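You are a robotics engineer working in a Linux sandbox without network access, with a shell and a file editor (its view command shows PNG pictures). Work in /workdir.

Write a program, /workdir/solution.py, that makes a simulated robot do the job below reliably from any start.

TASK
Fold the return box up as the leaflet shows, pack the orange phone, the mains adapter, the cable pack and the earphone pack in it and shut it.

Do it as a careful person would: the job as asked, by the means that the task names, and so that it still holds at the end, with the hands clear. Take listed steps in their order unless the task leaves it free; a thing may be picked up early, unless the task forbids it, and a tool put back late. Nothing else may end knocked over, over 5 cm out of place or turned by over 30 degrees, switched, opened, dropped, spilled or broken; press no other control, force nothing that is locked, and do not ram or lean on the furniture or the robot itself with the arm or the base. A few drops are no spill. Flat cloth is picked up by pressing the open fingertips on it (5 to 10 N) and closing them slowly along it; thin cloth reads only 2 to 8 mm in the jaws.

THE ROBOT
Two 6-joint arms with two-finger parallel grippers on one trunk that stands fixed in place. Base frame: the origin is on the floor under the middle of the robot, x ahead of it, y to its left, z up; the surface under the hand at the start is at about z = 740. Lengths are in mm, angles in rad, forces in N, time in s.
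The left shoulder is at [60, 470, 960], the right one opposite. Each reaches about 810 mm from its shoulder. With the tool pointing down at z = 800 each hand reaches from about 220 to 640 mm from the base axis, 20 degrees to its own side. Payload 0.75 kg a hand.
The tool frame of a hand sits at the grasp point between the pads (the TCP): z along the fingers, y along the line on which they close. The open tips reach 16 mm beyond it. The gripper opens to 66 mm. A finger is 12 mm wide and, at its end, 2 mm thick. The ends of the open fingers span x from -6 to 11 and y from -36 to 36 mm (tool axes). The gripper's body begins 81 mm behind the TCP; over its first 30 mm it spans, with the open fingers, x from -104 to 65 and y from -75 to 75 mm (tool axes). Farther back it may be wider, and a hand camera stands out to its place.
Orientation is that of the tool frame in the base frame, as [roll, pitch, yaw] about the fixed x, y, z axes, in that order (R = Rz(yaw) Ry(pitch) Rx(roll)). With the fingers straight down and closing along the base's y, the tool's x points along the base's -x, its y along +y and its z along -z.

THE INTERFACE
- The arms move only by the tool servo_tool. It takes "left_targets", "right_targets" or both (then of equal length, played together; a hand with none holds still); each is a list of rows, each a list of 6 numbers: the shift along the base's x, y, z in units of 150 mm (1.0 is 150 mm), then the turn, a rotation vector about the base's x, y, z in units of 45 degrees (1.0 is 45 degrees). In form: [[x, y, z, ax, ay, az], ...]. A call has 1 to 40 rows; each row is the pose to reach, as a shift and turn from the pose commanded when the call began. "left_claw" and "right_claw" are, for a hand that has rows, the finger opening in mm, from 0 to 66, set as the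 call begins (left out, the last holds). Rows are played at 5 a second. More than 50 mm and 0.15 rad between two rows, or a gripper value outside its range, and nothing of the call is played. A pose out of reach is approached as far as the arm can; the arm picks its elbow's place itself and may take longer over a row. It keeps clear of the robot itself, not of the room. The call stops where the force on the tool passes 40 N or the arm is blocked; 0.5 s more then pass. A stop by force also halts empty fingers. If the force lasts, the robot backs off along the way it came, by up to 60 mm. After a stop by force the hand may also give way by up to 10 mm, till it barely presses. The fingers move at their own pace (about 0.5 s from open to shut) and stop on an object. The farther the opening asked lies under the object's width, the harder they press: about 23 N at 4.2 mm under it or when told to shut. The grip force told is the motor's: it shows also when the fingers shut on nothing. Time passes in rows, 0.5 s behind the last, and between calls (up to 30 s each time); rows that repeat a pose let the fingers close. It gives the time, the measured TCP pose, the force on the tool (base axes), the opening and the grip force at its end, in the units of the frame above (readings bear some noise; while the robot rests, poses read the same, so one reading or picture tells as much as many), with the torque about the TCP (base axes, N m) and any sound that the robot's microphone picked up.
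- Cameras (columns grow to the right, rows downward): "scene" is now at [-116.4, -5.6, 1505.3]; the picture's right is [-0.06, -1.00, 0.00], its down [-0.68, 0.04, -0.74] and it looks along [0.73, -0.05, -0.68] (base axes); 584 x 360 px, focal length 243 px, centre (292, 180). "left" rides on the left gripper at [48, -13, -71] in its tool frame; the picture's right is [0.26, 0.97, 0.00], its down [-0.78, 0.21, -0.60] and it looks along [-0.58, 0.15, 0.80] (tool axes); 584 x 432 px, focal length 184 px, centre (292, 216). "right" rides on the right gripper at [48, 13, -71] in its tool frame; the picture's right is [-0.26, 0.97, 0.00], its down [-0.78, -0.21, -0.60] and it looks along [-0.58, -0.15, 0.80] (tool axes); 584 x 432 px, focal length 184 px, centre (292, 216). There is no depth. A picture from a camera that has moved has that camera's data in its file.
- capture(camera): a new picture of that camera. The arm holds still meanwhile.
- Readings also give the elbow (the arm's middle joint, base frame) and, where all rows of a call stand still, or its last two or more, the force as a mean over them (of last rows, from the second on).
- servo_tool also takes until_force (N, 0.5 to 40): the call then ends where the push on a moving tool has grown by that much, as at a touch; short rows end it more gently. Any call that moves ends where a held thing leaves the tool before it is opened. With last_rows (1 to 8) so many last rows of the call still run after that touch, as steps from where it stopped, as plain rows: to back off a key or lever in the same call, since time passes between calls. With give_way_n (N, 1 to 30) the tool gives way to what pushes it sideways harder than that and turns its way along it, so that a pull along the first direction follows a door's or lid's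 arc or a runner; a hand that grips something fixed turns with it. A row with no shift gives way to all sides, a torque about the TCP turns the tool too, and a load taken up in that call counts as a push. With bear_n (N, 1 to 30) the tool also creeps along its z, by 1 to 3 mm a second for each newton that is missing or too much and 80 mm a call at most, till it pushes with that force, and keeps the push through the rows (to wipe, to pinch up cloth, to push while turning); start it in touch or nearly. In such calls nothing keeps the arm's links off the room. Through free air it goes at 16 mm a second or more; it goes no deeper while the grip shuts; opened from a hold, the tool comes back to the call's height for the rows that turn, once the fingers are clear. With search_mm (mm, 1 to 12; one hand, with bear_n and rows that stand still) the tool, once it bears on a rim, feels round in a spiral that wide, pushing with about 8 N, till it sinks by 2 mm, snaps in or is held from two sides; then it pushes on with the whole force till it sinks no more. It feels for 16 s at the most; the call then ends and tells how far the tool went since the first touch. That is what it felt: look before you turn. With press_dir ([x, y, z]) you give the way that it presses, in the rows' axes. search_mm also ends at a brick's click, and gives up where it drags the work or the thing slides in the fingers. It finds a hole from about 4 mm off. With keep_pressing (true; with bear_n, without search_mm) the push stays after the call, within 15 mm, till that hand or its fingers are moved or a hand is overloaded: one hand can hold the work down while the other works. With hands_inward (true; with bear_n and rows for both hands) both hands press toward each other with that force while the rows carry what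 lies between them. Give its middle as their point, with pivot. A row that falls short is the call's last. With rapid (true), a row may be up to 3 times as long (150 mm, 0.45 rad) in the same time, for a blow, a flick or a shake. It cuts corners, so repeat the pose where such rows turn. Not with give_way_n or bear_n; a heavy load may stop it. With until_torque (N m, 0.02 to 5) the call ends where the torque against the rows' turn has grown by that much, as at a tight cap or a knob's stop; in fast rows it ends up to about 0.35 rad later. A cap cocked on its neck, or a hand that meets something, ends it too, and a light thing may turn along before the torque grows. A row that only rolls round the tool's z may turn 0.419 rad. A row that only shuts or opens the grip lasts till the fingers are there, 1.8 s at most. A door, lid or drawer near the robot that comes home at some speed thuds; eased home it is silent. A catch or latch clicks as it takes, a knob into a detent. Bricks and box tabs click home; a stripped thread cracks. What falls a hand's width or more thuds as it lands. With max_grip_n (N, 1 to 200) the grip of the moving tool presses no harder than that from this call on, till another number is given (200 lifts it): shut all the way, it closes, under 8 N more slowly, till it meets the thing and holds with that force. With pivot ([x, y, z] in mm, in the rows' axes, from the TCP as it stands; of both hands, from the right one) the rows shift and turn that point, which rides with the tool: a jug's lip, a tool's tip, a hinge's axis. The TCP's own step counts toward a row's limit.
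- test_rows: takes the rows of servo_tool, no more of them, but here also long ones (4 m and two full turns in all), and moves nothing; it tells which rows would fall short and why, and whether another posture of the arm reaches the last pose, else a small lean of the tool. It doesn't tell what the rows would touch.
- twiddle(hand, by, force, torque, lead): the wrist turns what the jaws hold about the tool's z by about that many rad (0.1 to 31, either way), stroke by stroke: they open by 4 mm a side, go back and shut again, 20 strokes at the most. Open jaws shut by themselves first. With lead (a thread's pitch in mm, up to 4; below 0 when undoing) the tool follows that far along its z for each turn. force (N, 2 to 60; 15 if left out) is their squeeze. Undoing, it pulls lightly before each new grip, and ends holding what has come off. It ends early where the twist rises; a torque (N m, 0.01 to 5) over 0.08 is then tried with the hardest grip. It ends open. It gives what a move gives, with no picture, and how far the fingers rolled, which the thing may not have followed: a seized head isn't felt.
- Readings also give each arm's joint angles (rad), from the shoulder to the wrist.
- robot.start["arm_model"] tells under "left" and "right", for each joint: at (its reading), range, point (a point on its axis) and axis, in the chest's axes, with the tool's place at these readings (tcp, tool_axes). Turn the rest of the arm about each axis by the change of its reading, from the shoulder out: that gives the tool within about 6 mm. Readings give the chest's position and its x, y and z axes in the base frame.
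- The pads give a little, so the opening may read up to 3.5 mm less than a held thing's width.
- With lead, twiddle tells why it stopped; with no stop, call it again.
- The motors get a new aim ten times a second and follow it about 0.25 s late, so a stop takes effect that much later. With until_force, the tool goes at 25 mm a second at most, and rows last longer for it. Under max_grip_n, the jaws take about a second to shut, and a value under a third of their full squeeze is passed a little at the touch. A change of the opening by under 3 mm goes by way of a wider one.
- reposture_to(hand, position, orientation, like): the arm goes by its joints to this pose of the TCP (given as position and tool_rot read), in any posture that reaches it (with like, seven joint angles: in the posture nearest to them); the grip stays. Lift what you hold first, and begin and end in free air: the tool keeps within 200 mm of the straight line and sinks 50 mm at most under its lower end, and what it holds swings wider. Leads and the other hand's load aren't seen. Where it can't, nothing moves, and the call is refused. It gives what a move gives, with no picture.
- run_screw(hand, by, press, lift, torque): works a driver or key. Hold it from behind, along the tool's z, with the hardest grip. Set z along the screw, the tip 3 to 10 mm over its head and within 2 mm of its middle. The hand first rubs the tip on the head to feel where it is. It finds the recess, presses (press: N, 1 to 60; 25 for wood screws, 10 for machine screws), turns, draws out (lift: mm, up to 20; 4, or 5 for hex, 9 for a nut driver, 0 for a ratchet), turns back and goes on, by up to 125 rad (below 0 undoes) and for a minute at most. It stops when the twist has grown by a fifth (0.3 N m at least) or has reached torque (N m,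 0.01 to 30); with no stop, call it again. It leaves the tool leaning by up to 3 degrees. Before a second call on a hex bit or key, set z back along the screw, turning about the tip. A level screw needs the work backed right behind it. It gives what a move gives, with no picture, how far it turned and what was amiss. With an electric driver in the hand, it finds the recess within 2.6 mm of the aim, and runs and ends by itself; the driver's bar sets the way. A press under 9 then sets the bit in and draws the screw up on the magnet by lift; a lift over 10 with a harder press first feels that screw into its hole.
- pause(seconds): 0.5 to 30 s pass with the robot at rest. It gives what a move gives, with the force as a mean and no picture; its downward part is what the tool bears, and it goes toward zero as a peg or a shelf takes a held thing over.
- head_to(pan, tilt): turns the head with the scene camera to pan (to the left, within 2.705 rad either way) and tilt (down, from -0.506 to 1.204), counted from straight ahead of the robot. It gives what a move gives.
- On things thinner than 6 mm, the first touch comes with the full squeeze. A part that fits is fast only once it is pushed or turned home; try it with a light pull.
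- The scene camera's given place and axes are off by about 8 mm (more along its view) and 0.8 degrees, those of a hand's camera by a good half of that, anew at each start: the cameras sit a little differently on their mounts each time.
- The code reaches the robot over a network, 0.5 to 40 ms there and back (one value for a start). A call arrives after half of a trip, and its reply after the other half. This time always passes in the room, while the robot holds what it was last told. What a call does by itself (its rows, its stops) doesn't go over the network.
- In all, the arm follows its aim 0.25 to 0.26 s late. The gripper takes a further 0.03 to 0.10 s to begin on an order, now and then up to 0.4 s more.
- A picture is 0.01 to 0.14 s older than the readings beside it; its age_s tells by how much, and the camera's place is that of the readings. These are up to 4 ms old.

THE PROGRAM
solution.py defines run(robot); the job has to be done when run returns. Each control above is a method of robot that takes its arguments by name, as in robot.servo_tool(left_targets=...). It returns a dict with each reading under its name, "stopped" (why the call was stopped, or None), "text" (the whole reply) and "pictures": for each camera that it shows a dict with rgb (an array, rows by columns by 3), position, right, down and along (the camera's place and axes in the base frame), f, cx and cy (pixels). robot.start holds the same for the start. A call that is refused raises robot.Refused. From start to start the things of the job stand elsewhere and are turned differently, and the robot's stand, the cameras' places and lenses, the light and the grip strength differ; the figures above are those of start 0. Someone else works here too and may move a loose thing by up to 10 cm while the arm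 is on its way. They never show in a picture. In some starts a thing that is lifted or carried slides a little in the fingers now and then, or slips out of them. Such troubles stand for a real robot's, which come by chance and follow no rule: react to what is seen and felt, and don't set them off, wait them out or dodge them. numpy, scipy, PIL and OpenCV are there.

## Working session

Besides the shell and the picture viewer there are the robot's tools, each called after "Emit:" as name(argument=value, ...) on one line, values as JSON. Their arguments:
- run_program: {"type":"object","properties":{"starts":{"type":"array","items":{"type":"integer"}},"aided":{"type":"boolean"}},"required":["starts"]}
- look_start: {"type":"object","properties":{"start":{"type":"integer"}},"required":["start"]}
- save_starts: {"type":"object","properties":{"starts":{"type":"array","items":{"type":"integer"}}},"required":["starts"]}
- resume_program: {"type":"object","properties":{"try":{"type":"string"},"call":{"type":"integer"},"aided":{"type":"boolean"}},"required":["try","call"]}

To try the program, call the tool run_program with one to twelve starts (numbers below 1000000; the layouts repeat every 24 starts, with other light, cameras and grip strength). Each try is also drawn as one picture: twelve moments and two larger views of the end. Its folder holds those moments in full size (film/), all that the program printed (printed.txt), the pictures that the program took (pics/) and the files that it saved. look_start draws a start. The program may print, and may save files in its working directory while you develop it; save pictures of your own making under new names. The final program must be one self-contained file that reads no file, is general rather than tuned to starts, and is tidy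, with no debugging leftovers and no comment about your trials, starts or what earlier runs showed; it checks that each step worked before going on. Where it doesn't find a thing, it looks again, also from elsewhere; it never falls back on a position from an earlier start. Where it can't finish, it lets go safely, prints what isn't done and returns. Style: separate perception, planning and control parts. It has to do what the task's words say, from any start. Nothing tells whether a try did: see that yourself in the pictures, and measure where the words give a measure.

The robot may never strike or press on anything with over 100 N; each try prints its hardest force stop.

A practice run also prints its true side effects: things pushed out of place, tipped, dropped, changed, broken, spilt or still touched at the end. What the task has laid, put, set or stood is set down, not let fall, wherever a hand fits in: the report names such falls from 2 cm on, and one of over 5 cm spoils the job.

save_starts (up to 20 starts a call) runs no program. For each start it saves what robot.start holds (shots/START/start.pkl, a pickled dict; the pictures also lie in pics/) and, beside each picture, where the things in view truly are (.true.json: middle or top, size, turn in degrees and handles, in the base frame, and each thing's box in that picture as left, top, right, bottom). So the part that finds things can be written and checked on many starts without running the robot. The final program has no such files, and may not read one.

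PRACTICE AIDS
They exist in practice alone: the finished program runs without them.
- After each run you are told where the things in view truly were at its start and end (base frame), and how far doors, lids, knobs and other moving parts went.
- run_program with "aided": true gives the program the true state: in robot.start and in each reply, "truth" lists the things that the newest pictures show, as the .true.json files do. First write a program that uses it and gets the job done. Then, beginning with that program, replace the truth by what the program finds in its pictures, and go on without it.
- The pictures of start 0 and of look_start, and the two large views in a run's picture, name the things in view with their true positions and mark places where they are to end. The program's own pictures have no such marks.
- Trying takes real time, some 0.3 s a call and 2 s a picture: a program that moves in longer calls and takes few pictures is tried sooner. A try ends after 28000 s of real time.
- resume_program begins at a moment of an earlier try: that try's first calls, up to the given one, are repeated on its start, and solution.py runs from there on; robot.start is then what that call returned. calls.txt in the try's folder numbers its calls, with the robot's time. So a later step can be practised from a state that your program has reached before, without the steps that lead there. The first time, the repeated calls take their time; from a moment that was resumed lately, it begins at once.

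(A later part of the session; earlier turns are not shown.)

View /workdir/v/a.png

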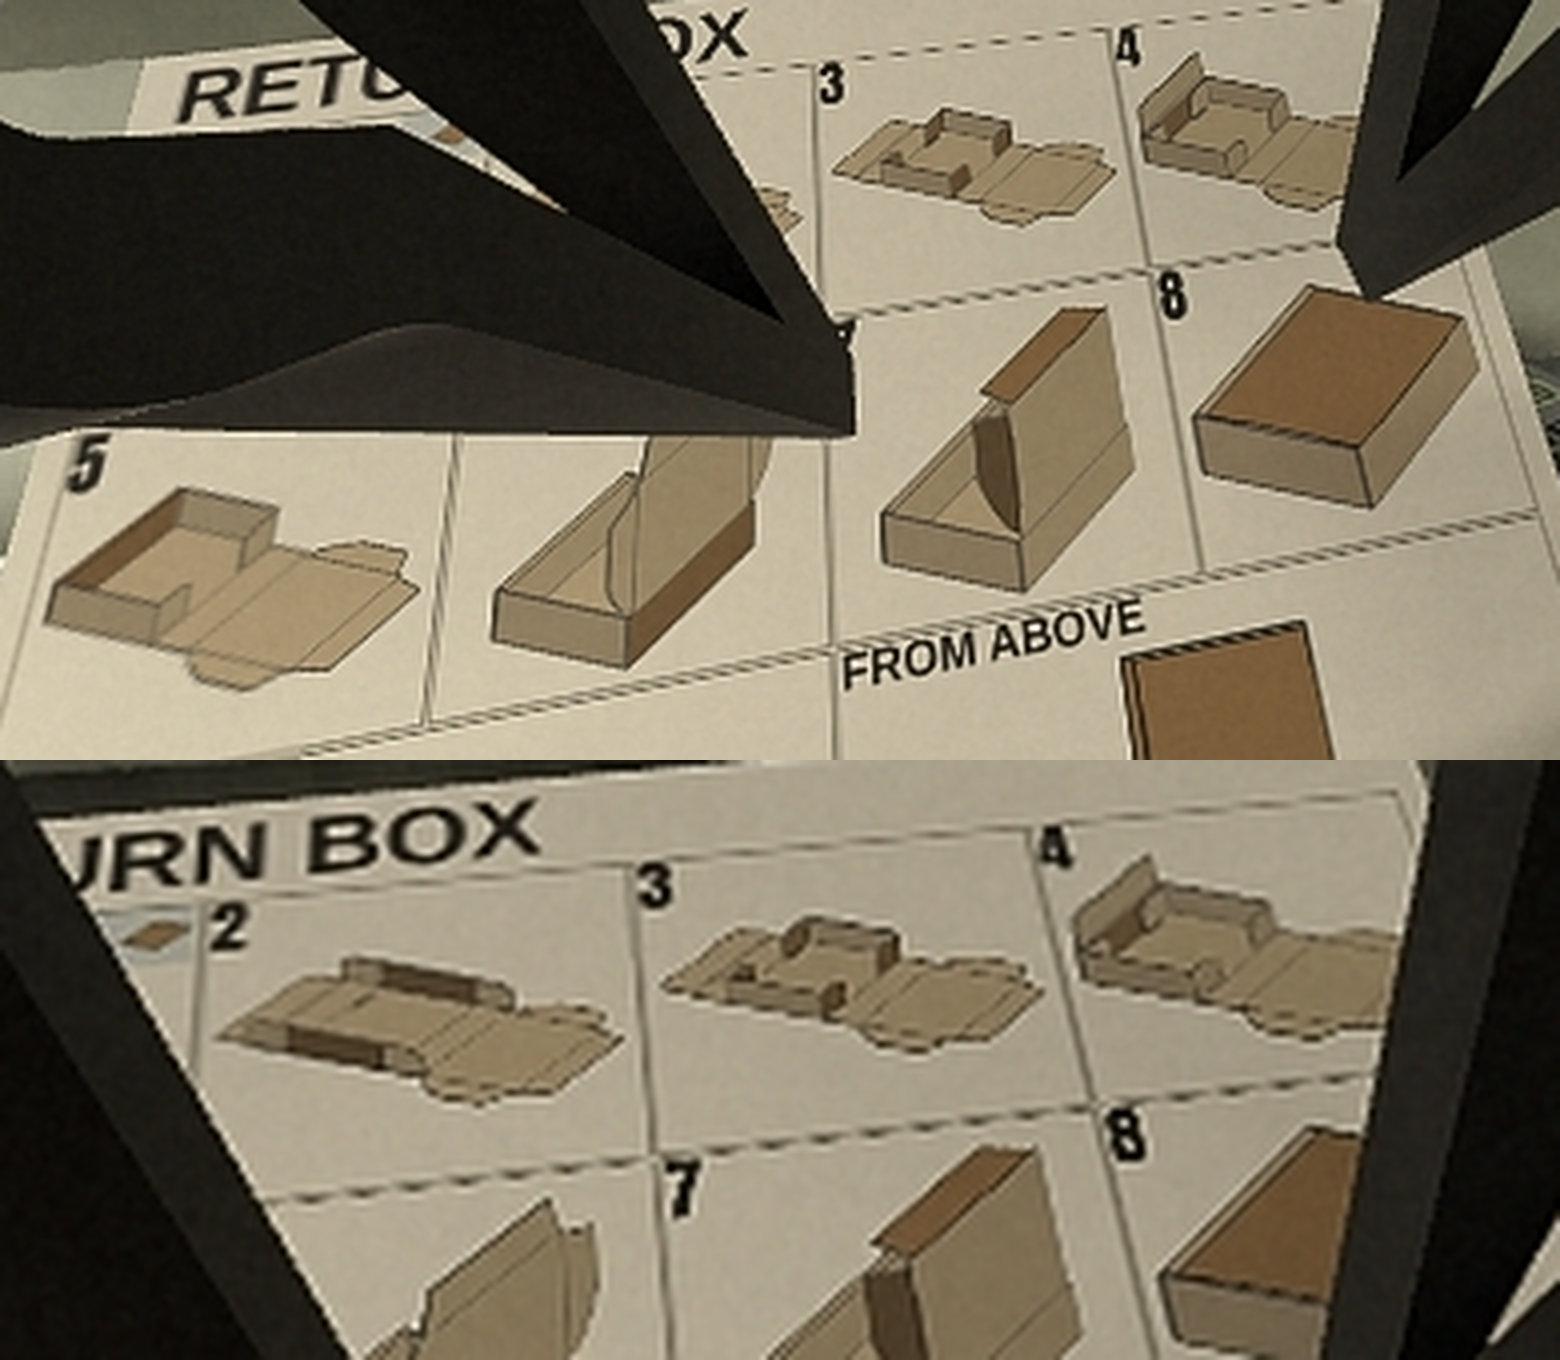

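View /workdir/v/b.png

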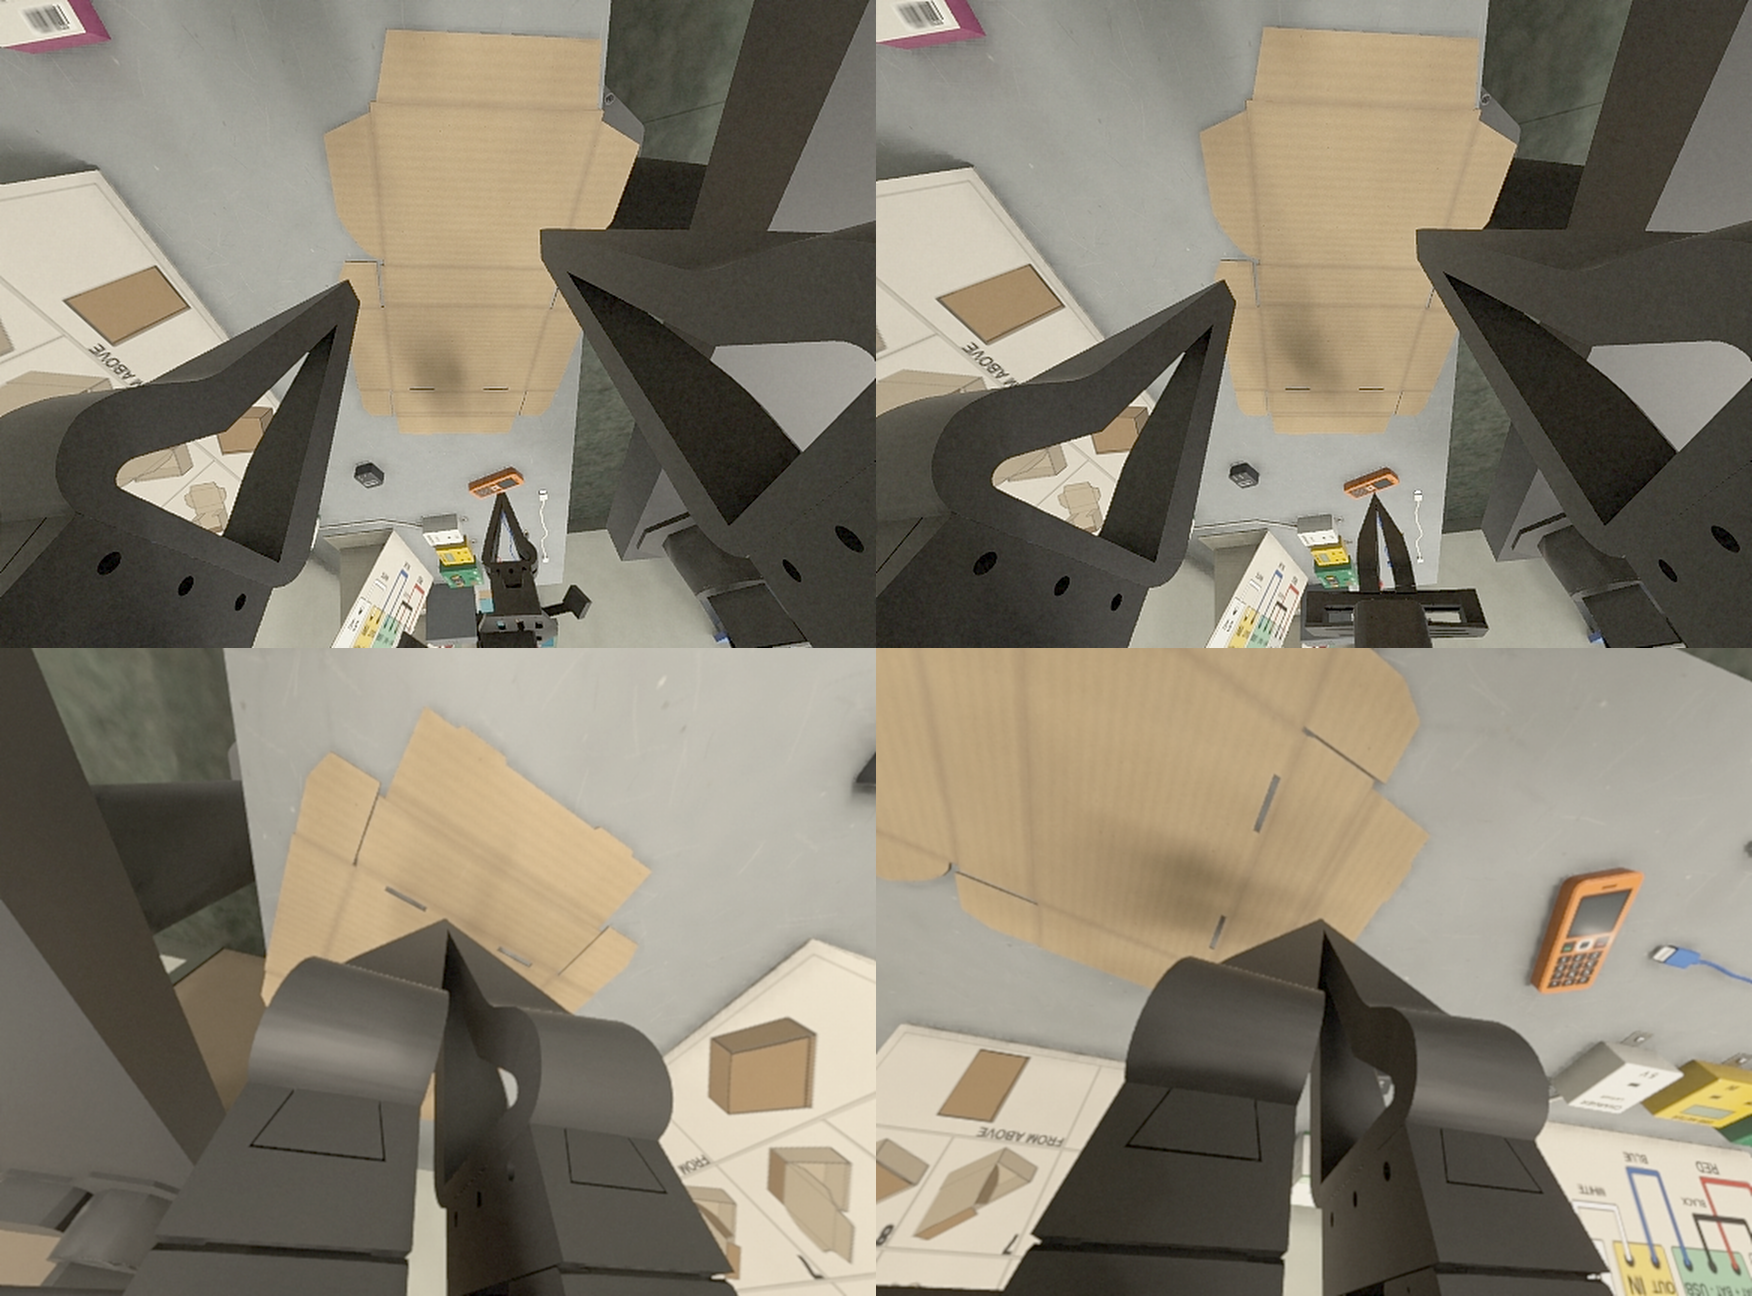

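```bash
mkdir -p /workdir/src; cd /workdir; cat > src/kin.py <<'EOF'
import numpy as np
from scipy.spatial.transform import Rotation

HANDS = ("left", "right")
UP = np.array([0.0, 0.0, 1.0])


def unit(v):
    v = np.asarray(v, float)
    return v / np.linalg.norm(v)


def skew(v):
    return np.array([[0, -v[2], v[1]], [v[2], 0, -v[0]], [-v[1], v[0], 0]], float)


def rot(vec):
    """Rotation matrix of a rotation vector."""
    angle = float(np.sqrt(vec[0] ** 2 + vec[1] ** 2 + vec[2] ** 2))
    if angle < 1e-12:
        return np.eye(3)
    k = skew(np.asarray(vec, float) / angle)
    return np.eye(3) + np.sin(angle) * k + (1 - np.cos(angle)) * k @ k


def rotvec(matrix):
    return Rotation.from_matrix(matrix).as_rotvec()


def frame(axes=None, origin=(0, 0, 0)):
    out = np.eye(4)
    if axes is not None:
        out[:3, :3] = axes
    out[:3, 3] = origin
    return out


def inverse(pose):
    return frame(pose[:3, :3].T, -pose[:3, :3].T @ pose[:3, 3])


def apply(pose, points):
    return np.asarray(points, float) @ pose[:3, :3].T + pose[:3, 3]


def turn_about(point, vec):
    axes = rot(vec)
    return frame(axes, np.asarray(point, float) - axes @ point)


def difference(goal, pose):
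    """Shift and turn (base axes) that lead from pose to goal."""
    return np.r_[goal[:3, 3] - pose[:3, 3], rotvec(goal[:3, :3] @ pose[:3, :3].T)]


def displaced(pose, step):
    return frame(rot(step[3:]) @ pose[:3, :3], pose[:3, 3] + step[:3])


def read_pose(reply, hand):
    axes = Rotation.from_euler("xyz", reply[hand + "_tool_rot"]).as_matrix()
    return frame(axes, reply[hand + "_position"])


class Chain:
    """Kinematics of one arm, built from the arm model that the robot tells."""

    def __init__(self, start, hand):
        model = start["arm_model"][hand]
        chest = frame(np.array(start["chest axes"]).T, start["chest position"])
        self.used = [i for i, (lo, hi) in enumerate(model["range"]) if hi > lo]
        self.zero = np.array(model["at"])[self.used]
        self.limits = np.array(model["range"])[self.used]
        self.points = apply(chest, np.array(model["point"])[self.used])
        self.axes = np.array([unit(chest[:3, :3] @ model["axis"][i]) for i in self.used])
        tool = Rotation.from_matrix(np.array(model["tool_axes"]).T).as_matrix()
        self.tool = chest @ frame(tool, model["tcp"])

    def forward(self, q, links=None):
        """Tool pose and Jacobian (mm and rad for each rad of the joints)."""
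        pose, points, axes = np.eye(4), [], []
        for point, axis, angle in zip(self.points, self.axes, q - self.zero):
            points.append(apply(pose, point))
            axes.append(pose[:3, :3] @ axis)
            pose = pose @ turn_about(point, axis * angle)
        pose = pose @ self.tool
        points, axes = np.array(points), np.array(axes)
        if links is not None:
            links.extend([points, axes])
        return pose, np.vstack([np.cross(axes, pose[:3, 3] - points).T, axes.T])

    def solve(self, goal, q):
        """Joint angles for a tool pose, near q, and what is left of the error in mm."""
        q = np.array(q, float)
        scale = np.array([1, 1, 1, 200, 200, 200.0])
        for _ in range(40):
            pose, jac = self.forward(q)
            error = difference(goal, pose) * scale
            if np.linalg.norm(error) < 0.02:
                break
            jac = jac * scale[:, None]
            step = np.linalg.solve(jac.T @ jac + 20 * np.eye(6), jac.T @ error)
            step *= min(1.0, 0.4 / np.abs(step).max())
            q = np.clip(q + step, self.limits[:, 0], self.limits[:, 1])
        return q, float(np.linalg.norm(error))
EOF
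cat > src/rec.py <<'EOF'
import pickle, numpy as np
class Rec:
    def __init__(s, robot):
        s.r=robot; s.start=robot.start; s.Refused=robot.Refused; s.log=[('start',{},s.strip(robot.start))]; s.n=0
    def strip(s,r):
        r=dict(r)
        if r.get('pictures'): r['pictures']={c:dict(p) for c,p in r['pictures'].items()}
        return r
    def __getattr__(s,name):
        f=getattr(s.r,name)
        def call(**kw):
            r=f(**kw); s.n+=1; s.log.append((name,kw,s.strip(r))); return r
        return call
    def note(s,tag,val): s.log.append(('note',tag,val))
    def save(s): pickle.dump(s.log,open('log.pkl','wb'))
EOF
cat > solution.py <<'EOF'
import sys; sys.path.insert(0,'/workdir/src')
from kin import *; from rec import Rec
np.set_printoptions(precision=2,suppress=True)
def run(robot):
    robot=Rec(robot)
    try: main(robot)
    finally: robot.save()
def main(robot):
    rng=np.random.default_rng(1)
    cmd={h:read_pose(robot.start,h) for h in HANDS}
    ch={h:Chain(robot.start,h) for h in HANDS}
    q={h:ch[h].zero.copy() for h in HANDS}
    def go(goals,step=30,hold=1,**kw):
        d={h:difference(g,cmd[h]) for h,g in goals.items()}
        n=max(max(int(np.linalg.norm(v[:3])/step),int(np.linalg.norm(v[3:])/0.12))+1 for v in d.values())
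        a={h+'_targets':[list(v/np.array([150]*3+[np.pi/4]*3)*min(1,(i+1)/n)) for i in range(n+hold)] for h,v in d.items()}
        cmd.update(goals)
        r=robot.servo_tool(**a,**kw)
        robot.note('cmd',dict(cmd))
        if r['stopped'] or 'reach' in r['text']: print(r['text'])
        return r
    D=np.diag([-1.,1,-1])
    robot.capture(camera='scene')
    for h in HANDS:
        s=1 if h=='left' else -1
        o='right' if h=='left' else 'left'
        go({o:frame(D,[300,-s*420,1000])})
        k=0
        while k<14:
            p=np.array([rng.uniform(280,520),s*rng.uniform(-40,250),rng.uniform(840,1000)])
            az=np.arctan2(p[1]-s*470,p[0]-60)
            R=rot([0,0,az+rng.uniform(-.5,.5)])@rot([0,-rng.uniform(-0.2,0.7),0])@rot([0,0,rng.uniform(-1.2,1.2)])@D
            g=frame(R,p)
            qq,e=ch[h].solve(g,q[h])
            if e>0.1 or qq[2]<0.5 or qq[4]<0.4: continue
            q[h]=qq;k+=1
            go({h:g}); robot.capture(camera=h)
            if k%2:
                for j in range(4):
                    g=displaced(g,np.r_[rng.normal(0,[2,4,8,8][j],3),rng.normal(0,.02,3)]); go({h:g},hold=j%3)
                robot.pause(seconds=2); robot.note('cmd',dict(cmd))
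EOF
```

```text
(no output)
```

Emit:
run_program(starts=[0,1], aided=true)

```text
start 0: the program ran to its end; ended at 172 s after 129 calls; force stops 0; side effects: none; picture: runs/004_start0/film.png
truly, at the start (base frame, mm): return box middle [408.0, 26.0, 741.0], turned 165.0 degrees; orange phone middle [404.0, 377.0, 748.0], turned 114.0 degrees; return box inside top [408.0, 24.0, 743.0], turned 165.0 degrees; mains adapter middle [635.0, 276.0, 751.0], turned 11.0 degrees; cable pack middle [383.0, -351.0, 750.0], turned -24.0 degrees; earphone pack middle [629.0, -350.0, 749.0], turned 174.0 degrees; return box right front ear middle [314.0, 154.0, 741.0], turned to -0.0 degrees (shut 90.0, open 0.0); return box right side middle [288.0, 57.0, 741.0], turned to 0.0 degrees (shut 90.0, open 0.0); return box front wall middle [433.0, 122.0, 741.0], turned to -0.0 degrees (shut 90.0, open 0.0); return box wall top middle [440.0, 149.0, 741.0], turned to -0.0 degrees (shut 90.0, open 0.0); return box inner wall middle [447.0, 175.0, 741.0], turned to -0.0 degrees (shut 90.0, open 0.0); return box lid middle [359.0, -160.0, 741.0], turned to -0.0 degrees (shut 90.0, open 0.0); return box right lid wing middle [249.0, -134.0, 741.0], turned to 0.0 degrees (shut 90.0, open 0.0); return box lid flap middle [337.0, -246.0, 741.0], turned to 0.0 degrees (shut 90.0, open 0.0); return box right back ear middle [264.0, -38.0, 741.0], turned to 0.0 degrees (shut 90.0, open 0.0); return box back wall middle [383.0, -70.0, 741.0], turned to -0.0 degrees (shut 90.0, open 0.0)
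truly, at the end (base frame, mm): return box middle [408.0, 26.0, 741.0], turned 165.0 degrees; orange phone middle [404.0, 377.0, 748.0], turned 114.0 degrees; return box inside top [408.0, 24.0, 743.0], turned 165.0 degrees; mains adapter middle [635.0, 276.0, 751.0], turned 11.0 degrees; cable pack middle [383.0, -351.0, 750.0], turned -24.0 degrees; earphone pack middle [629.0, -350.0, 749.0], turned 174.0 degrees; return box lid flap middle [337.0, -246.0, 741.0], turned to 0.0 degrees (shut 90.0, open 0.0); return box lid middle [359.0, -160.0, 741.0], turned to -0.0 degrees (shut 90.0, open 0.0); return box left lid wing middle [468.0, -192.0, 741.0], turned to 0.0 degrees (shut 90.0, open 0.0); return box back wall middle [383.0, -70.0, 741.0], turned to -0.0 degrees (shut 90.0, open 0.0); return box right lid wing middle [249.0, -134.0, 741.0], turned to 0.0 degrees (shut 90.0, open 0.0); return box left back ear middle [503.0, -100.0, 741.0], turned to 0.0 degrees (shut 90.0, open 0.0); return box right back ear middle [264.0, -38.0, 741.0], turned to 0.0 degrees (shut 90.0, open 0.0); white plug middle [310.0, 463.0, 744.0], turned 0.0 degrees; return box left side middle [528.0, -5.0, 741.0], turned to 0.0 degrees (shut 90.0, open 0.0); blue plug middle [400.0, 478.0, 744.0], turned 0.0 degrees
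truly, parts that move: return box right front ear turns from 90 (shut) to 0 (open) degrees: -0 at the start, -0 to -0 on the way, -0 at the end; return box right side turns from 90 (shut) to 0 (open) degrees: 0 at the start, 0 to 0 on the way, 0 at the end; return box front wall turns from 90 (shut) to 0 (open) degrees: -0 at the start, -0 to -0 on the way, -0 at the end; return box wall top turns from 90 (shut) to 0 (open) degrees: -0 at the start, -0 to -0 on the way, -0 at the end; return box inner wall turns from 90 (shut) to 0 (open) degrees: -0 at the start, -0 to -0 on the way, -0 at the end; return box lid turns from 90 (shut) to 0 (open) degrees: -0 at the start, -0 to -0 on the way, -0 at the end; return box right lid wing turns from 90 (shut) to 0 (open) degrees: 0 at the start, 0 to 0 on the way, 0 at the end; return box lid flap turns from 90 (shut) to 0 (open) degrees: 0 at the start, 0 to 0 on the way, 0 at the end

start 1: the program ran to its end; ended at 169 s after 129 calls; force stops 0; side effects: none; picture: runs/004_start1/film.png
truly, at the start (base frame, mm): return box middle [438.0, -87.0, 741.0], turned -173.0 degrees; orange phone middle [667.0, 241.0, 748.0], turned -141.0 degrees; return box inside top [438.0, -89.0, 743.0], turned -173.0 degrees; mains adapter middle [539.0, 178.0, 751.0], turned -147.0 degrees; cable pack middle [467.0, -457.0, 750.0], turned 149.0 degrees; earphone pack middle [649.0, -421.0, 749.0], turned -70.0 degrees; black plug middle [355.0, 625.0, 745.0], turned 0.0 degrees; return box right back ear middle [328.0, -200.0, 741.0], turned to 0.0 degrees (shut 90.0, open 0.0); return box back wall middle [450.0, -185.0, 741.0], turned to -0.0 degrees (shut 90.0, open 0.0); return box right lid wing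 middle [351.0, -295.0, 741.0], turned to 0.0 degrees (shut 90.0, open 0.0); return box right side middle [315.0, -103.0, 741.0], turned to 0.0 degrees (shut 90.0, open 0.0); return box lid middle [463.0, -277.0, 741.0], turned to 0.0 degrees (shut 90.0, open 0.0); return box lid flap middle [474.0, -366.0, 741.0], turned to 0.0 degrees (shut 90.0, open 0.0); return box right front ear middle [302.0, -4.0, 741.0], turned to -0.0 degrees (shut 90.0, open 0.0); blue plug middle [400.0, 428.0, 744.0], turned 0.0 degrees; return box left back ear middle [573.0, -168.0, 741.0], turned to 0.0 degrees (shut 90.0, open 0.0)
truly, at the end (base frame, mm): return box middle [438.0, -87.0, 741.0], turned -173.0 degrees; orange phone middle [667.0, 241.0, 748.0], turned -141.0 degrees; return box inside top [438.0, -89.0, 743.0], turned -173.0 degrees; mains adapter middle [539.0, 178.0, 751.0], turned -147.0 degrees; cable pack middle [467.0, -457.0, 750.0], turned 149.0 degrees; earphone pack middle [649.0, -421.0, 749.0], turned -70.0 degrees; return box right back ear middle [328.0, -200.0, 741.0], turned to 0.0 degrees (shut 90.0, open 0.0); return box back wall middle [450.0, -185.0, 741.0], turned to -0.0 degrees (shut 90.0, open 0.0); return box right lid wing middle [351.0, -295.0, 741.0], turned to 0.0 degrees (shut 90.0, open 0.0); return box lid middle [463.0, -277.0, 741.0], turned to 0.0 degrees (shut 90.0, open 0.0); return box right side middle [315.0, -103.0, 741.0], turned to 0.0 degrees (shut 90.0, open 0.0); return box lid flap middle [474.0, -366.0, 741.0], turned to 0.0 degrees (shut 90.0, open 0.0); return box left back ear middle [573.0, -168.0, 741.0], turned to 0.0 degrees (shut 90.0, open 0.0); return box left lid wing middle [575.0, -266.0, 741.0], turned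 to 0.0 degrees (shut 90.0, open 0.0); return box left side middle [560.0, -71.0, 741.0], turned to 0.0 degrees (shut 90.0, open 0.0); return box right front ear middle [302.0, -4.0, 741.0], turned to -0.0 degrees (shut 90.0, open 0.0)
truly, parts that move: return box right back ear turns from 90 (shut) to 0 (open) degrees: 0 at the start, 0 to 0 on the way, 0 at the end; return box back wall turns from 90 (shut) to 0 (open) degrees: -0 at the start, -0 to -0 on the way, -0 at the end; return box right lid wing turns from 90 (shut) to 0 (open) degrees: 0 at the start, 0 to 0 on the way, 0 at the end; return box right side turns from 90 (shut) to 0 (open) degrees: 0 at the start, 0 to 0 on the way, 0 at the end; return box lid turns from 90 (shut) to 0 (open) degrees: 0 at the start, 0 to 0 on the way, 0 at the end; return box lid flap turns from 90 (shut) to 0 (open) degrees: 0 at the start, 0 to 0 on the way, 0 at the end; return box right front ear turns from 90 (shut) to 0 (open) degrees: -0 at the start, -0 to -0 on the way, -0 at the end; return box left back ear turns from 90 (shut) to 0 (open) degrees: 0 at the start, 0 to 0 on the way, 0 at the end
```

```bash
cd /workdir; cat > ident.py <<'EOF'
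import sys,pickle; sys.path.insert(0,'src')
from kin import *
np.set_printoptions(precision=3,suppress=True,linewidth=200)
for run in sys.argv[1:]:
  log=pickle.load(open(f'runs/{run}/log.pkl','rb'))
  st=log[0][2]
  for h in HANDS:
    ch=Chain(st,h); rows=[]; qc_prev=ch.zero
    for i,(n,a,r) in enumerate(log):
        if n=='note':
            nn,aa,rr=log[i-1]
            if nn=='servo_tool' and h+'_targets' not in aa: continue
            q=np.array(rr[h+'_joint angles'])[ch.used]
            P,J=ch.forward(q); e=difference(read_pose(rr,h),P)
            qm,_=ch.solve(read_pose(rr,h),q)
            qc,_=ch.solve(r[h],q)
            w=np.r_[np.array(rr[h+'_contact_force'])/1000,rr[h+'_torque']]
            rows.append((nn,e,q,qc-qm,J.T@w,qc-qc_prev,difference(read_pose(rr,h),r[h]))); qc_prev=qc
    E=np.array([r[1] for r in rows]); print(run,h,'fk err rms',E.std(0),E.mean(0))
    DQ=np.array([r[3] for r in rows]); T=np.array([r[4] for r in rows]); M=np.array([r[5] for r in rows]); Q=np.array([r[2] for r in rows])
    for j in range(6):
        A=np.c_[DQ[:,j],np.ones(len(DQ))]; c=np.linalg.lstsq(A,T[:,j],rcond=None)[0]
        print(' j',j,'K,b',c,'res',(A@c-T[:,j]).std().round(3),'dq std',DQ[:,j].std().round(4),'max',DQ[:,j].min().round(4),DQ[:,j].max().round(4))
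    if run==sys.argv[1] and h=='left':
        for r in rows[:32]: print(r[0][:2],'move',(r[5]*1000).round().astype(int),'lag',(r[3]*1000).round(1),'tau',r[4].round(2),'err',r[6][:3].round(1))
EOF
python3 ident.py 004_start0 004_start1
```

```text
004_start0 left fk err rms [0.268 0.254 0.326 0.001 0.001 0.001] [-0.14  -0.232  0.144 -0.    -0.     0.   ]
 j 0 K,b [-18.066   0.055] res 0.406 dq std 0.0058 max -0.0063 0.0158
 j 1 K,b [-5.627  0.08 ] res 1.146 dq std 0.0161 max -0.0432 0.0278
 j 2 K,b [-125.502    0.378] res 2.241 dq std 0.0144 max -0.0306 0.0319
 j 3 K,b [1.515 0.045] res 0.154 dq std 0.0184 max -0.065 0.0321
 j 4 K,b [26.463  0.357] res 1.594 dq std 0.016 max -0.0467 0.019
 j 5 K,b [-0.438  0.003] res 0.036 dq std 0.0182 max -0.0301 0.0678
se move [-268  127  353  -45 -563 -576] lag [  2.8  19.   -0.4 -15.6  -4.6  12.7] tau [-0.06 -1.6  -1.04  0.11 -0.01  0.09] err [-0.2 -1.4  7.6]
se move [ 2 -3  2 -6  6 16] lag [  5.1  15.3   1.9 -21.6  -2.   25.1] tau [ 0.09 -1.   -1.31  0.   -0.68 -0.  ] err [ 0.5 -2.   6.7]
se move [ 10   2   4 -12   2  11] lag [  9.7  16.9  -3.3 -17.8  -0.5  18.6] tau [-0.46 -1.62 -2.06 -0.15 -0.53  0.03] err [0.8 0.9 5.9]
se move [ 4 -1  0 24 19 10] lag [  6.9  15.   -3.6 -10.3   3.9  14.9] tau [-0.42 -1.5  -2.29 -0.3  -1.1  -0.05] err [1.3 0.4 5.2]
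se move [ 59 -20  37   8 -17  60] lag [ 5.6 -4.9  1.5 -6.3 -8.4  9. ] tau [-0.06 -0.41 -3.23 -0.2  -1.74 -0.08] err [-0.5  2.  -1.6]
pa move [0 0 0 0 0 0] lag [ 4.3 -3.9 -0.7 -6.3 -7.1  7.6] tau [-0.14 -0.39 -2.86 -0.17 -1.49 -0.05] err [-1.2  1.9 -1.8]
se move [  278  -393   270  -170  -448 -1202] lag [ 15.  -20.   19.5 -65.  -31.   67.8] tau [ 0.25  0.82 -1.21 -0.02 -1.   -0.02] err [ 0.9  0.5 -5.2]
se move [-210   50   48  187   36  -22] lag [ -0.1   4.1  27.  -47.5 -31.6  42.9] tau [ 0.49 -1.43 -1.61  0.12 -0.7  -0.02] err [-0.7 -6.1  8.1]
se move [-23  -2   1  70   2 -81] lag [ -2.2   2.5  23.9 -27.6 -32.6  24.7] tau [ 0.2  -1.29 -1.44  0.04 -0.63 -0.03] err [-0.9 -4.6  6.4]
se move [ 10   3 -11 -33 -11  25] lag [ 10.    4.2  13.5 -51.6 -39.3  48.8] tau [-0.24 -0.1   0.87 -0.05  0.69  0.03] err [-2.6  0.2  2.9]
se move [-21   8  26  72 -45 -82] lag [  9.    9.3  19.4 -48.8 -39.6  53.5] tau [ 0.29 -1.53 -1.85  0.07 -0.38 -0.05] err [-0.9 -1.6  7. ]
se move [-29  28  12  66 -14 -85] lag [  6.3  14.9  19.1 -31.3 -43.7  36.9] tau [-0.13 -2.16 -2.42 -0.02 -0.61 -0.08] err [-0.9 -1.4  8.7]
pa move [0 0 0 0 0 0] lag [  7.3  13.6  15.7 -30.4 -40.9  34.2] tau [ 0.46 -1.61 -1.7   0.09 -0.3  -0.07] err [-1.1 -0.5  7.3]
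se move [  -64   749 -1179  -156   919  2103] lag [ -4.9  11.  -23.5   5.   13.2  -1.6] tau [ 0.28  2.44  5.44  0.05  3.55 -0.02] err [-3.1  0.3 -1. ]
se move [ 216 -588 1029   12 -535 -743] lag [ 12.9  -8.4  -3.2 -18.4  -3.4  17.4] tau [-0.36 -0.29 -3.85 -0.06 -2.08  0.02] err [-0.4  3.2 -3.8]
se move [-18   8 -12  32  15 -82] lag [  8.4  -0.5 -13.6 -21.    0.9  21.8] tau [ 0.49  1.51  1.62  0.08  0.22 -0.04] err [-3.4  3.5 -3.4]
se move [ 10   8  12 -21 -25  39] lag [  8.3   8.8  -2.7 -19.6 -12.2  20.2] tau [-0.38 -0.3  -0.89 -0.09 -0.21  0.  ] err [-1.7  1.9  2.4]
se move [  1 -36  11 -22  19 -16] lag [  8.8  -4.6  -2.5 -21.    1.7  12.4] tau [-0.14  0.03 -3.31  0.03 -2.26  0.03] err [-0.6  0.7 -2.2]
se move [-25  39 -33  -6  -7  -5] lag [ -1.7  27.8 -20.4 -12.9  -5.8  12.3] tau [0.3  0.85 3.71 0.19 1.96 0.04] err [-6.2  2.9  4.7]
pa move [0 0 0 0 0 0] lag [ -0.8  26.1 -17.6 -12.9  -7.   13.3] tau [0.36 0.54 2.86 0.2  1.62 0.03] err [-5.5  2.6  4.8]
se move [ 210  174 -415  -45  118  156] lag [ 11.1  17.4 -24.  -17.3   8.   19.8] tau [-0.1   1.21  4.3   0.08  2.26  0.03] err [-0.7  5.7  0.9]
se move [ -413   195  -299    53   179 -1405] lag [  0.2   3.5   0.4 -21.5 -29.5   9.5] tau [0.35 1.19 4.36 0.09 2.72 0.02] err [-6.7  0.   1.3]
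se move [  0 -15  32   3 -29   9] lag [  2.2 -10.5  18.  -20.7 -35.   18.8] tau [ 0.05 -1.97 -2.97  0.08 -1.3  -0.01] err [-3.4 -0.9 -0.6]
se move [ -5 -15  29  16 -29 -30] lag [  0.9 -26.4  20.8 -14.8 -38.4   6.2] tau [ 0.2  -1.05 -3.74  0.07 -2.24 -0.02] err [-3.9 -0.1 -8. ]
se move [ 25  38 -36 -31  14  35] lag [ 11.    4.2   1.2 -30.6 -28.9  19.9] tau [0.04 1.53 4.24 0.04 2.5  0.01] err [-4.   3.1  1.8]
se move [  1  26 -40   0  23 -23] lag [ 10.    3.5   1.7 -24.5 -29.4  15.3] tau [-0.16  1.79  4.81 -0.11  2.84  0.02] err [-3.6  3.6  1.7]
pa move [0 0 0 0 0 0] lag [  9.7   1.8   6.  -24.7 -32.1  17. ] tau [ 0.06  1.2   3.86 -0.08  2.39 -0.04] err [-3.2  3.1  2.1]
se move [ 223 -233  137  246 -178 -299] lag [ 15.2 -43.2  31.9 -19.2 -46.7  20.6] tau [-0.93  0.01 -3.85 -0.01 -2.64 -0.04] err [  3.1   2.  -13.6]
se move [  63  -70  190  -71 -379 1346] lag [  9.2 -28.9   7.7 -31.6 -11.3  33.5] tau [-0.38  0.11 -3.74  0.08 -2.06 -0.02] err [  1.6   0.1 -13.4]
se move [ -2  10 -15  -5  16  20] lag [  7.2 -18.1  -8.2 -30.6  -2.6  29.5] tau [-0.16  2.39  2.79 -0.11  0.95  0.03] err [ -0.8   2.  -12.8]
se move [-15  14 -12  17  -3 -25] lag [  2.4  -3.7  -9.3 -31.2  -7.3  28.5] tau [ 0.49  1.58  3.43 -0.15  1.74 -0.05] err [-3.8  1.2 -6. ]
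se move [ -1  15  21   8 -27 -41] lag [  3.    9.6   1.9 -26.7  -5.5  22.7] tau [ 0.06 -2.27 -2.32  0.07 -0.68 -0.04] err [-1.  -0.7  5.9]
004_start0 right fk err rms [0.3   0.274 0.381 0.001 0.001 0.001] [-0.003 -0.222  0.022 -0.    -0.     0.   ]
 j 0 K,b [-34.776   0.174] res 0.332 dq std 0.0042 max -0.0053 0.0129
 j 1 K,b [-1.388  0.433] res 1.142 dq std 0.0209 max -0.0448 0.0254
 j 2 K,b [-118.123   -1.024] res 2.195 dq std 0.0187 max -0.046 0.0285
 j 3 K,b [-1.361 -0.014] res 0.125 dq std 0.0116 max -0.0316 0.0181
 j 4 K,b [60.007  0.261] res 1.557 dq std 0.0186 max -0.0462 0.0285
 j 5 K,b [ 0.378 -0.002] res 0.039 dq std 0.0108 max -0.0163 0.0338
004_start1 left fk err rms [0.276 0.26  0.321 0.001 0.001 0.001] [ 0.126  0.251 -0.04   0.    -0.     0.   ]
 j 0 K,b [2.412 0.002] res 0.413 dq std 0.0056 max -0.0132 0.0092
 j 1 K,b [-3.39   0.229] res 1.054 dq std 0.0146 max -0.0313 0.0262
 j 2 K,b [-154.999   -0.627] res 2.58 dq std 0.0102 max -0.0282 0.0108
 j 3 K,b [-1.209  0.042] res 0.156 dq std 0.0159 max -0.0291 0.0371
 j 4 K,b [-13.681  -0.037] res 1.776 dq std 0.0125 max -0.0382 0.0175
 j 5 K,b [-0.62  -0.005] res 0.044 dq std 0.016 max -0.0429 0.0297
004_start1 right fk err rms [0.277 0.274 0.365 0.001 0.001 0.001] [ 0.052  0.208 -0.045 -0.     0.     0.   ]
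 j 0 K,b [-12.571   0.052] res 0.311 dq std 0.0062 max -0.008 0.0144
 j 1 K,b [-3.363  0.289] res 1.058 dq std 0.0205 max -0.0538 0.0318
 j 2 K,b [-94.244  -0.164] res 2.494 dq std 0.0184 max -0.0734 0.038
 j 3 K,b [-1.39  -0.001] res 0.115 dq std 0.0166 max -0.028 0.0431
 j 4 K,b [59.401  0.166] res 1.644 dq std 0.0173 max -0.0498 0.0445
 j 5 K,b [0.705 0.001] res 0.038 dq std 0.0161 max -0.0452 0.0263
```

```bash
cd /workdir; cat > ident2.py <<'EOF'
import sys,pickle; sys.path.insert(0,'src')
from kin import *
import matplotlib; matplotlib.use('Agg'); import matplotlib.pyplot as plt
fig,ax=plt.subplots(6,4,figsize=(18,13))
k=0
for run in sys.argv[1:]:
  log=pickle.load(open(f'runs/{run}/log.pkl','rb'))
  st=log[0][2]
  for h in HANDS:
    ch=Chain(st,h); rows=[]; qc_prev=ch.zero
    for i,(n,a,r) in enumerate(log):
        if n=='note':
            nn,aa,rr=log[i-1]
            if nn=='servo_tool' and h+'_targets' not in aa: continue
            q=np.array(rr[h+'_joint angles'])[ch.used]
            qm,_=ch.solve(read_pose(rr,h),q); qc,_=ch.solve(r[h],q)
            P,J=ch.forward(q); 
            t=J[:3].T@np.array(rr[h+'_contact_force'])/1000+J[3:].T@np.array(rr[h+'_torque'])
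            t2=J[3:].T@np.array(rr[h+'_torque'])
            rows.append((qc-qm,qc-qc_prev,qc,t,t2)); qc_prev=qc
    DQ,M,Q,T,T2=[np.array(x) for x in zip(*rows)]
    for j in range(6):
        ax[j,k].plot(DQ[:,j]*1000,'.-'); ax[j,k].plot(np.clip(M[:,j]*1000,-15,15),'r.'); ax[j,k].plot(-(T[:,j]*5 if j<3 else T2[:,j]*50),'g-',lw=.6); ax[j,k].grid(); ax[j,k].set_title(f'{run} {h} j{j}',fontsize=8)
    k+=1
plt.tight_layout(); plt.savefig('v/a.png',dpi=85)
EOF
python3 ident2.py 004_start0 004_start1 || python3 -c "import PIL; print('no mpl')"; pip list 2>/dev/null | head -50
```

```text
no mplTraceback (most recent call last):
  File "/workdir/ident2.py", line 3, in <module>
    import matplotlib; matplotlib.use('Agg'); import matplotlib.pyplot as plt
    ^^^^^^^^^^^^^^^^^
ModuleNotFoundError: No module named 'matplotlib'
```

```bash
cd /workdir; cat > src/plot.py <<'EOF'
import cv2, numpy as np
COL=[(200,60,0),(0,0,220),(0,150,0),(150,0,150),(0,140,200),(120,120,0),(80,80,80),(200,0,200)]
def panel(series,title='',w=420,h=200,dots=False):
    im=np.full((h,w,3),255,np.uint8)
    S=[(np.arange(len(s)),np.array(s,float)) if not isinstance(s,tuple) else (np.array(s[0],float),np.array(s[1],float)) for s in series]
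    xs=np.concatenate([s[0] for s in S]); ys=np.concatenate([s[1] for s in S])
    x0,x1,y0,y1=np.nanmin(xs),np.nanmax(xs)+1e-9,np.nanmin(ys),np.nanmax(ys)+1e-9
    X=lambda x:int(40+(x-x0)/(x1-x0)*(w-50)); Y=lambda y:int(h-16-(y-y0)/(y1-y0)*(h-32))
    if y0<0<y1: cv2.line(im,(40,Y(0)),(w,Y(0)),(190,190,190),1)
    if x0<0<x1: cv2.line(im,(X(0),0),(X(0),h),(190,190,190),1)
    for (x,y),c in zip(S,COL*3):
        P=[(X(a),Y(b)) for a,b in zip(x,y) if np.isfinite(b)]
        if not dots: cv2.polylines(im,[np.array(P)],False,c,1,cv2.LINE_AA)
        for p in P: cv2.circle(im,p,2 if dots else 1,c,-1)
    t=lambda s,p:cv2.putText(im,s,p,0,0.38,(0,0,0),1,cv2.LINE_AA)
    t(title,(60,11)); t(f'{y1:.3g}',(0,20)); t(f'{y0:.3g}',(0,h-16)); t(f'{x0:.3g}',(40,h-2)); t(f'{x1:.3g}',(w-40,h-2))
    return im
def grid(ims,cols,name='/workdir/v/a.png'):
    h=max(i.shape[0] for i in ims); w=max(i.shape[1] for i in ims)
    ims=[cv2.copyMakeBorder(i,0,h-i.shape[0],0,w-i.shape[1],cv2.BORDER_CONSTANT) for i in ims]
    while len(ims)%cols: ims.append(np.zeros_like(ims[0]))
    cv2.imwrite(name,np.vstack([np.hstack(ims[i:i+cols]) for i in range(0,len(ims),cols)]))
EOF
python3 - <<'EOF'
s=open('ident2.py').read()
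s=s.replace("import matplotlib; matplotlib.use('Agg'); import matplotlib.pyplot as plt","from plot import *").replace("fig,ax=plt.subplots(6,4,figsize=(18,13))","ax={}")
i=s.index("        ax[j,k].plot(DQ"); 
s=s[:i]+"        ax[j,k]=panel([DQ[:,j]*1000,np.clip(M[:,j]*1000,-8,8),-(T[:,j]*5 if j<3 else T2[:,j]*50)],f'{run} {h} j{j}',400,180)\n    k+=1\ngrid([ax[j,k] for j in range(6) for k in range(4)],4)\n"
open('ident2.py','w').write(s)
EOF
python3 ident2.py 004_start0 004_start1
```

```text
(no output)
```

View /workdir/v/a.png

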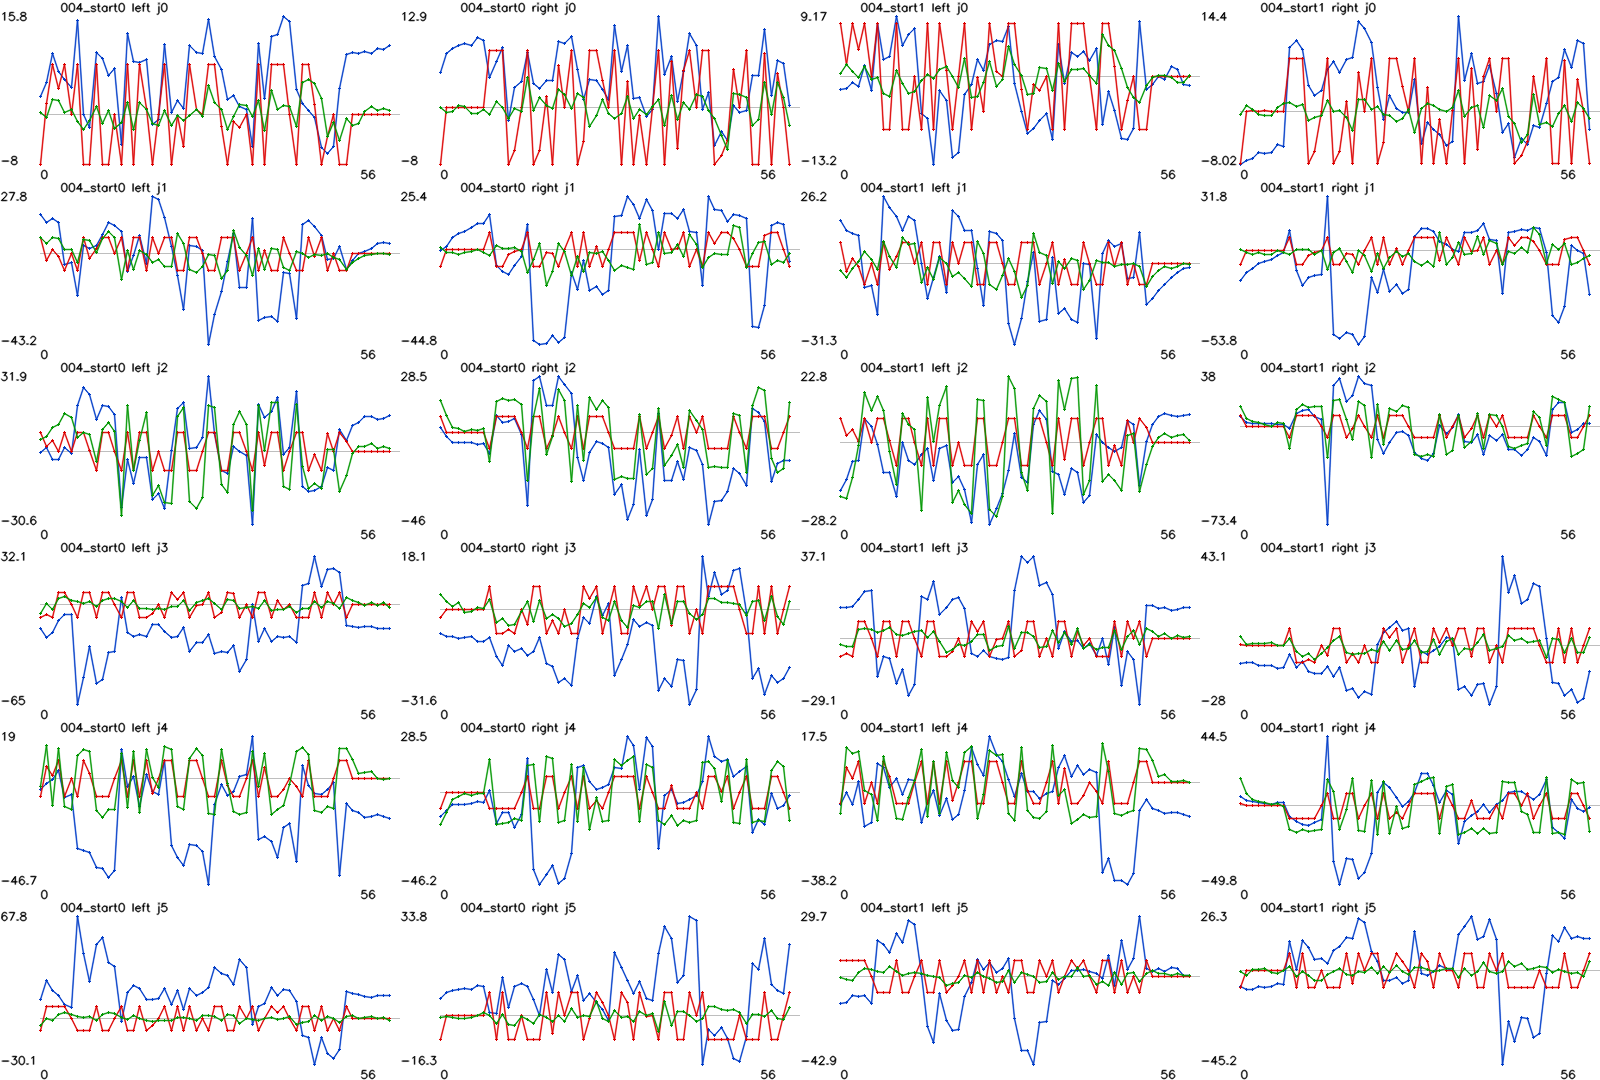

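```bash
cd /workdir; python3 - <<'EOF'
import sys,pickle; sys.path.insert(0,'src')
from plot import *
log=pickle.load(open('runs/004_start0/log.pkl','rb'))
ims=[]
for i,(n,a,r) in enumerate(log):
    if n=='capture':
        im=cv2.resize(r['pictures'][a['camera']]['rgb'][...,::-1],(292,216),interpolation=cv2.INTER_AREA).copy()
        cv2.putText(im,str(i),(5,20),0,0.6,(0,255,255),2); ims.append(im)
grid(ims,6)
print([ (k,v) for k,v in log[-1][2].items() if k=='truth'] if log[-1][0]!='note' else '')
EOF
```

```text
[('truth', [{'name': 'return box', 'centre': [408.0, 26.0, 741.0], 'size': [198.0, 148.0, 3.0], 'yaw': 165.0, 'tilt': 0, 'foot_top_z': [740.0, 743.0]}, {'name': 'orange phone', 'centre': [404.0, 377.0, 748.0], 'size': [46.0, 108.0, 16.0], 'yaw': 114.0, 'tilt': 0, 'foot_top_z': [740.0, 756.0]}, {'name': 'return box inside', 'top': [408.0, 24.0, 743.0], 'size': [171.0, 111.0], 'yaw': 165.0}, {'name': 'mains adapter', 'centre': [635.0, 276.0, 751.0], 'size': [38.0, 50.0, 22.0], 'yaw': 11.0, 'tilt': 0, 'foot_top_z': [740.0, 762.0]}, {'name': 'cable pack', 'centre': [383.0, -351.0, 750.0], 'size': [70.0, 46.0, 20.0], 'yaw': -24.0, 'tilt': 0, 'foot_top_z': [740.0, 760.0]}, {'name': 'earphone pack', 'centre': [629.0, -350.0, 749.0], 'size': [62.0, 44.0, 19.0], 'yaw': 174.0, 'tilt': 0, 'foot_top_z': [740.0, 759.0]}, {'name': 'return box lid flap', 'centre': [337.0, -246.0, 741.0], 'handles': [[333.0, -258.0, 741.0]], 'moves': 'turns', 'axis': [-0.97, 0.25, 0.0], 'pivot': [342.0, -227.0, 741.0], 'now': 0.0, 'shut_open': [90.0, 0.0]}, {'name': 'return box lid', 'centre': [359.0, -160.0, 741.0], 'moves': 'turns', 'axis': [-0.97, 0.25, 0.0], 'pivot': [377.0, -93.0, 741.0], 'now': -0.0, 'shut_open': [90.0, 0.0]}, {'name': 'return box left lid wing', 'centre': [468.0, -192.0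, 741.0], 'handles': [[479.0, -206.0, 741.0]], 'moves': 'turns', 'axis': [-0.25, -0.97, 0.0], 'pivot': [451.0, -184.0, 741.0], 'now': 0.0, 'shut_open': [90.0, 0.0]}, {'name': 'return box back wall', 'centre': [383.0, -70.0, 741.0], 'moves': 'turns', 'axis': [-0.97, 0.25, 0.0], 'pivot': [389.0, -46.0, 741.0], 'now': -0.0, 'shut_open': [90.0, 0.0]}, {'name': 'return box right lid wing', 'centre': [249.0, -134.0, 741.0], 'handles': [[232.0, -142.0, 741.0]], 'moves': 'turns', 'axis': [0.25, 0.97, 0.0], 'pivot': [268.0, -136.0, 741.0], 'now': 0.0, 'shut_open': [90.0, 0.0]}, {'name': 'return box left back ear', 'centre': [503.0, -100.0, 741.0], 'handles': [[488.0, -118.0, 741.0]], 'moves': 'turns', 'axis': [-0.97, 0.25, 0.0], 'pivot': [510.0, -74.0, 741.0], 'now': 0.0, 'shut_open': [90.0, 0.0]}, {'name': 'return box right back ear', 'centre': [264.0, -38.0, 741.0], 'handles': [[263.0, -59.0, 741.0]], 'moves': 'turns', 'axis': [-0.97, 0.25, 0.0], 'pivot': [270.0, -11.0, 741.0], 'now': 0.0, 'shut_open': [90.0, 0.0]}, {'name': 'white plug', 'centre': [310.0, 463.0, 744.0], 'size': [16.0, 9.0, 35.0], 'yaw': 0.0, 'tilt': 90, 'foot_top_z': [740.0, 749.0]}, {'name': 'return box left side', 'centre': [528.0, -5.0, 741.0], 'moves': 'turns', 'axis': [-0.25, -0.97, 0.0], 'pivot': [504.0, 1.0, 741.0], 'now': 0.0, 'shut_open': [90.0, 0.0]}, {'name': 'blue plug', 'centre': [400.0, 478.0, 744.0], 'size': [16.0, 9.0, 35.0], 'yaw': 0.0, 'tilt': 90, 'foot_top_z': [740.0, 749.0]}])]
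```

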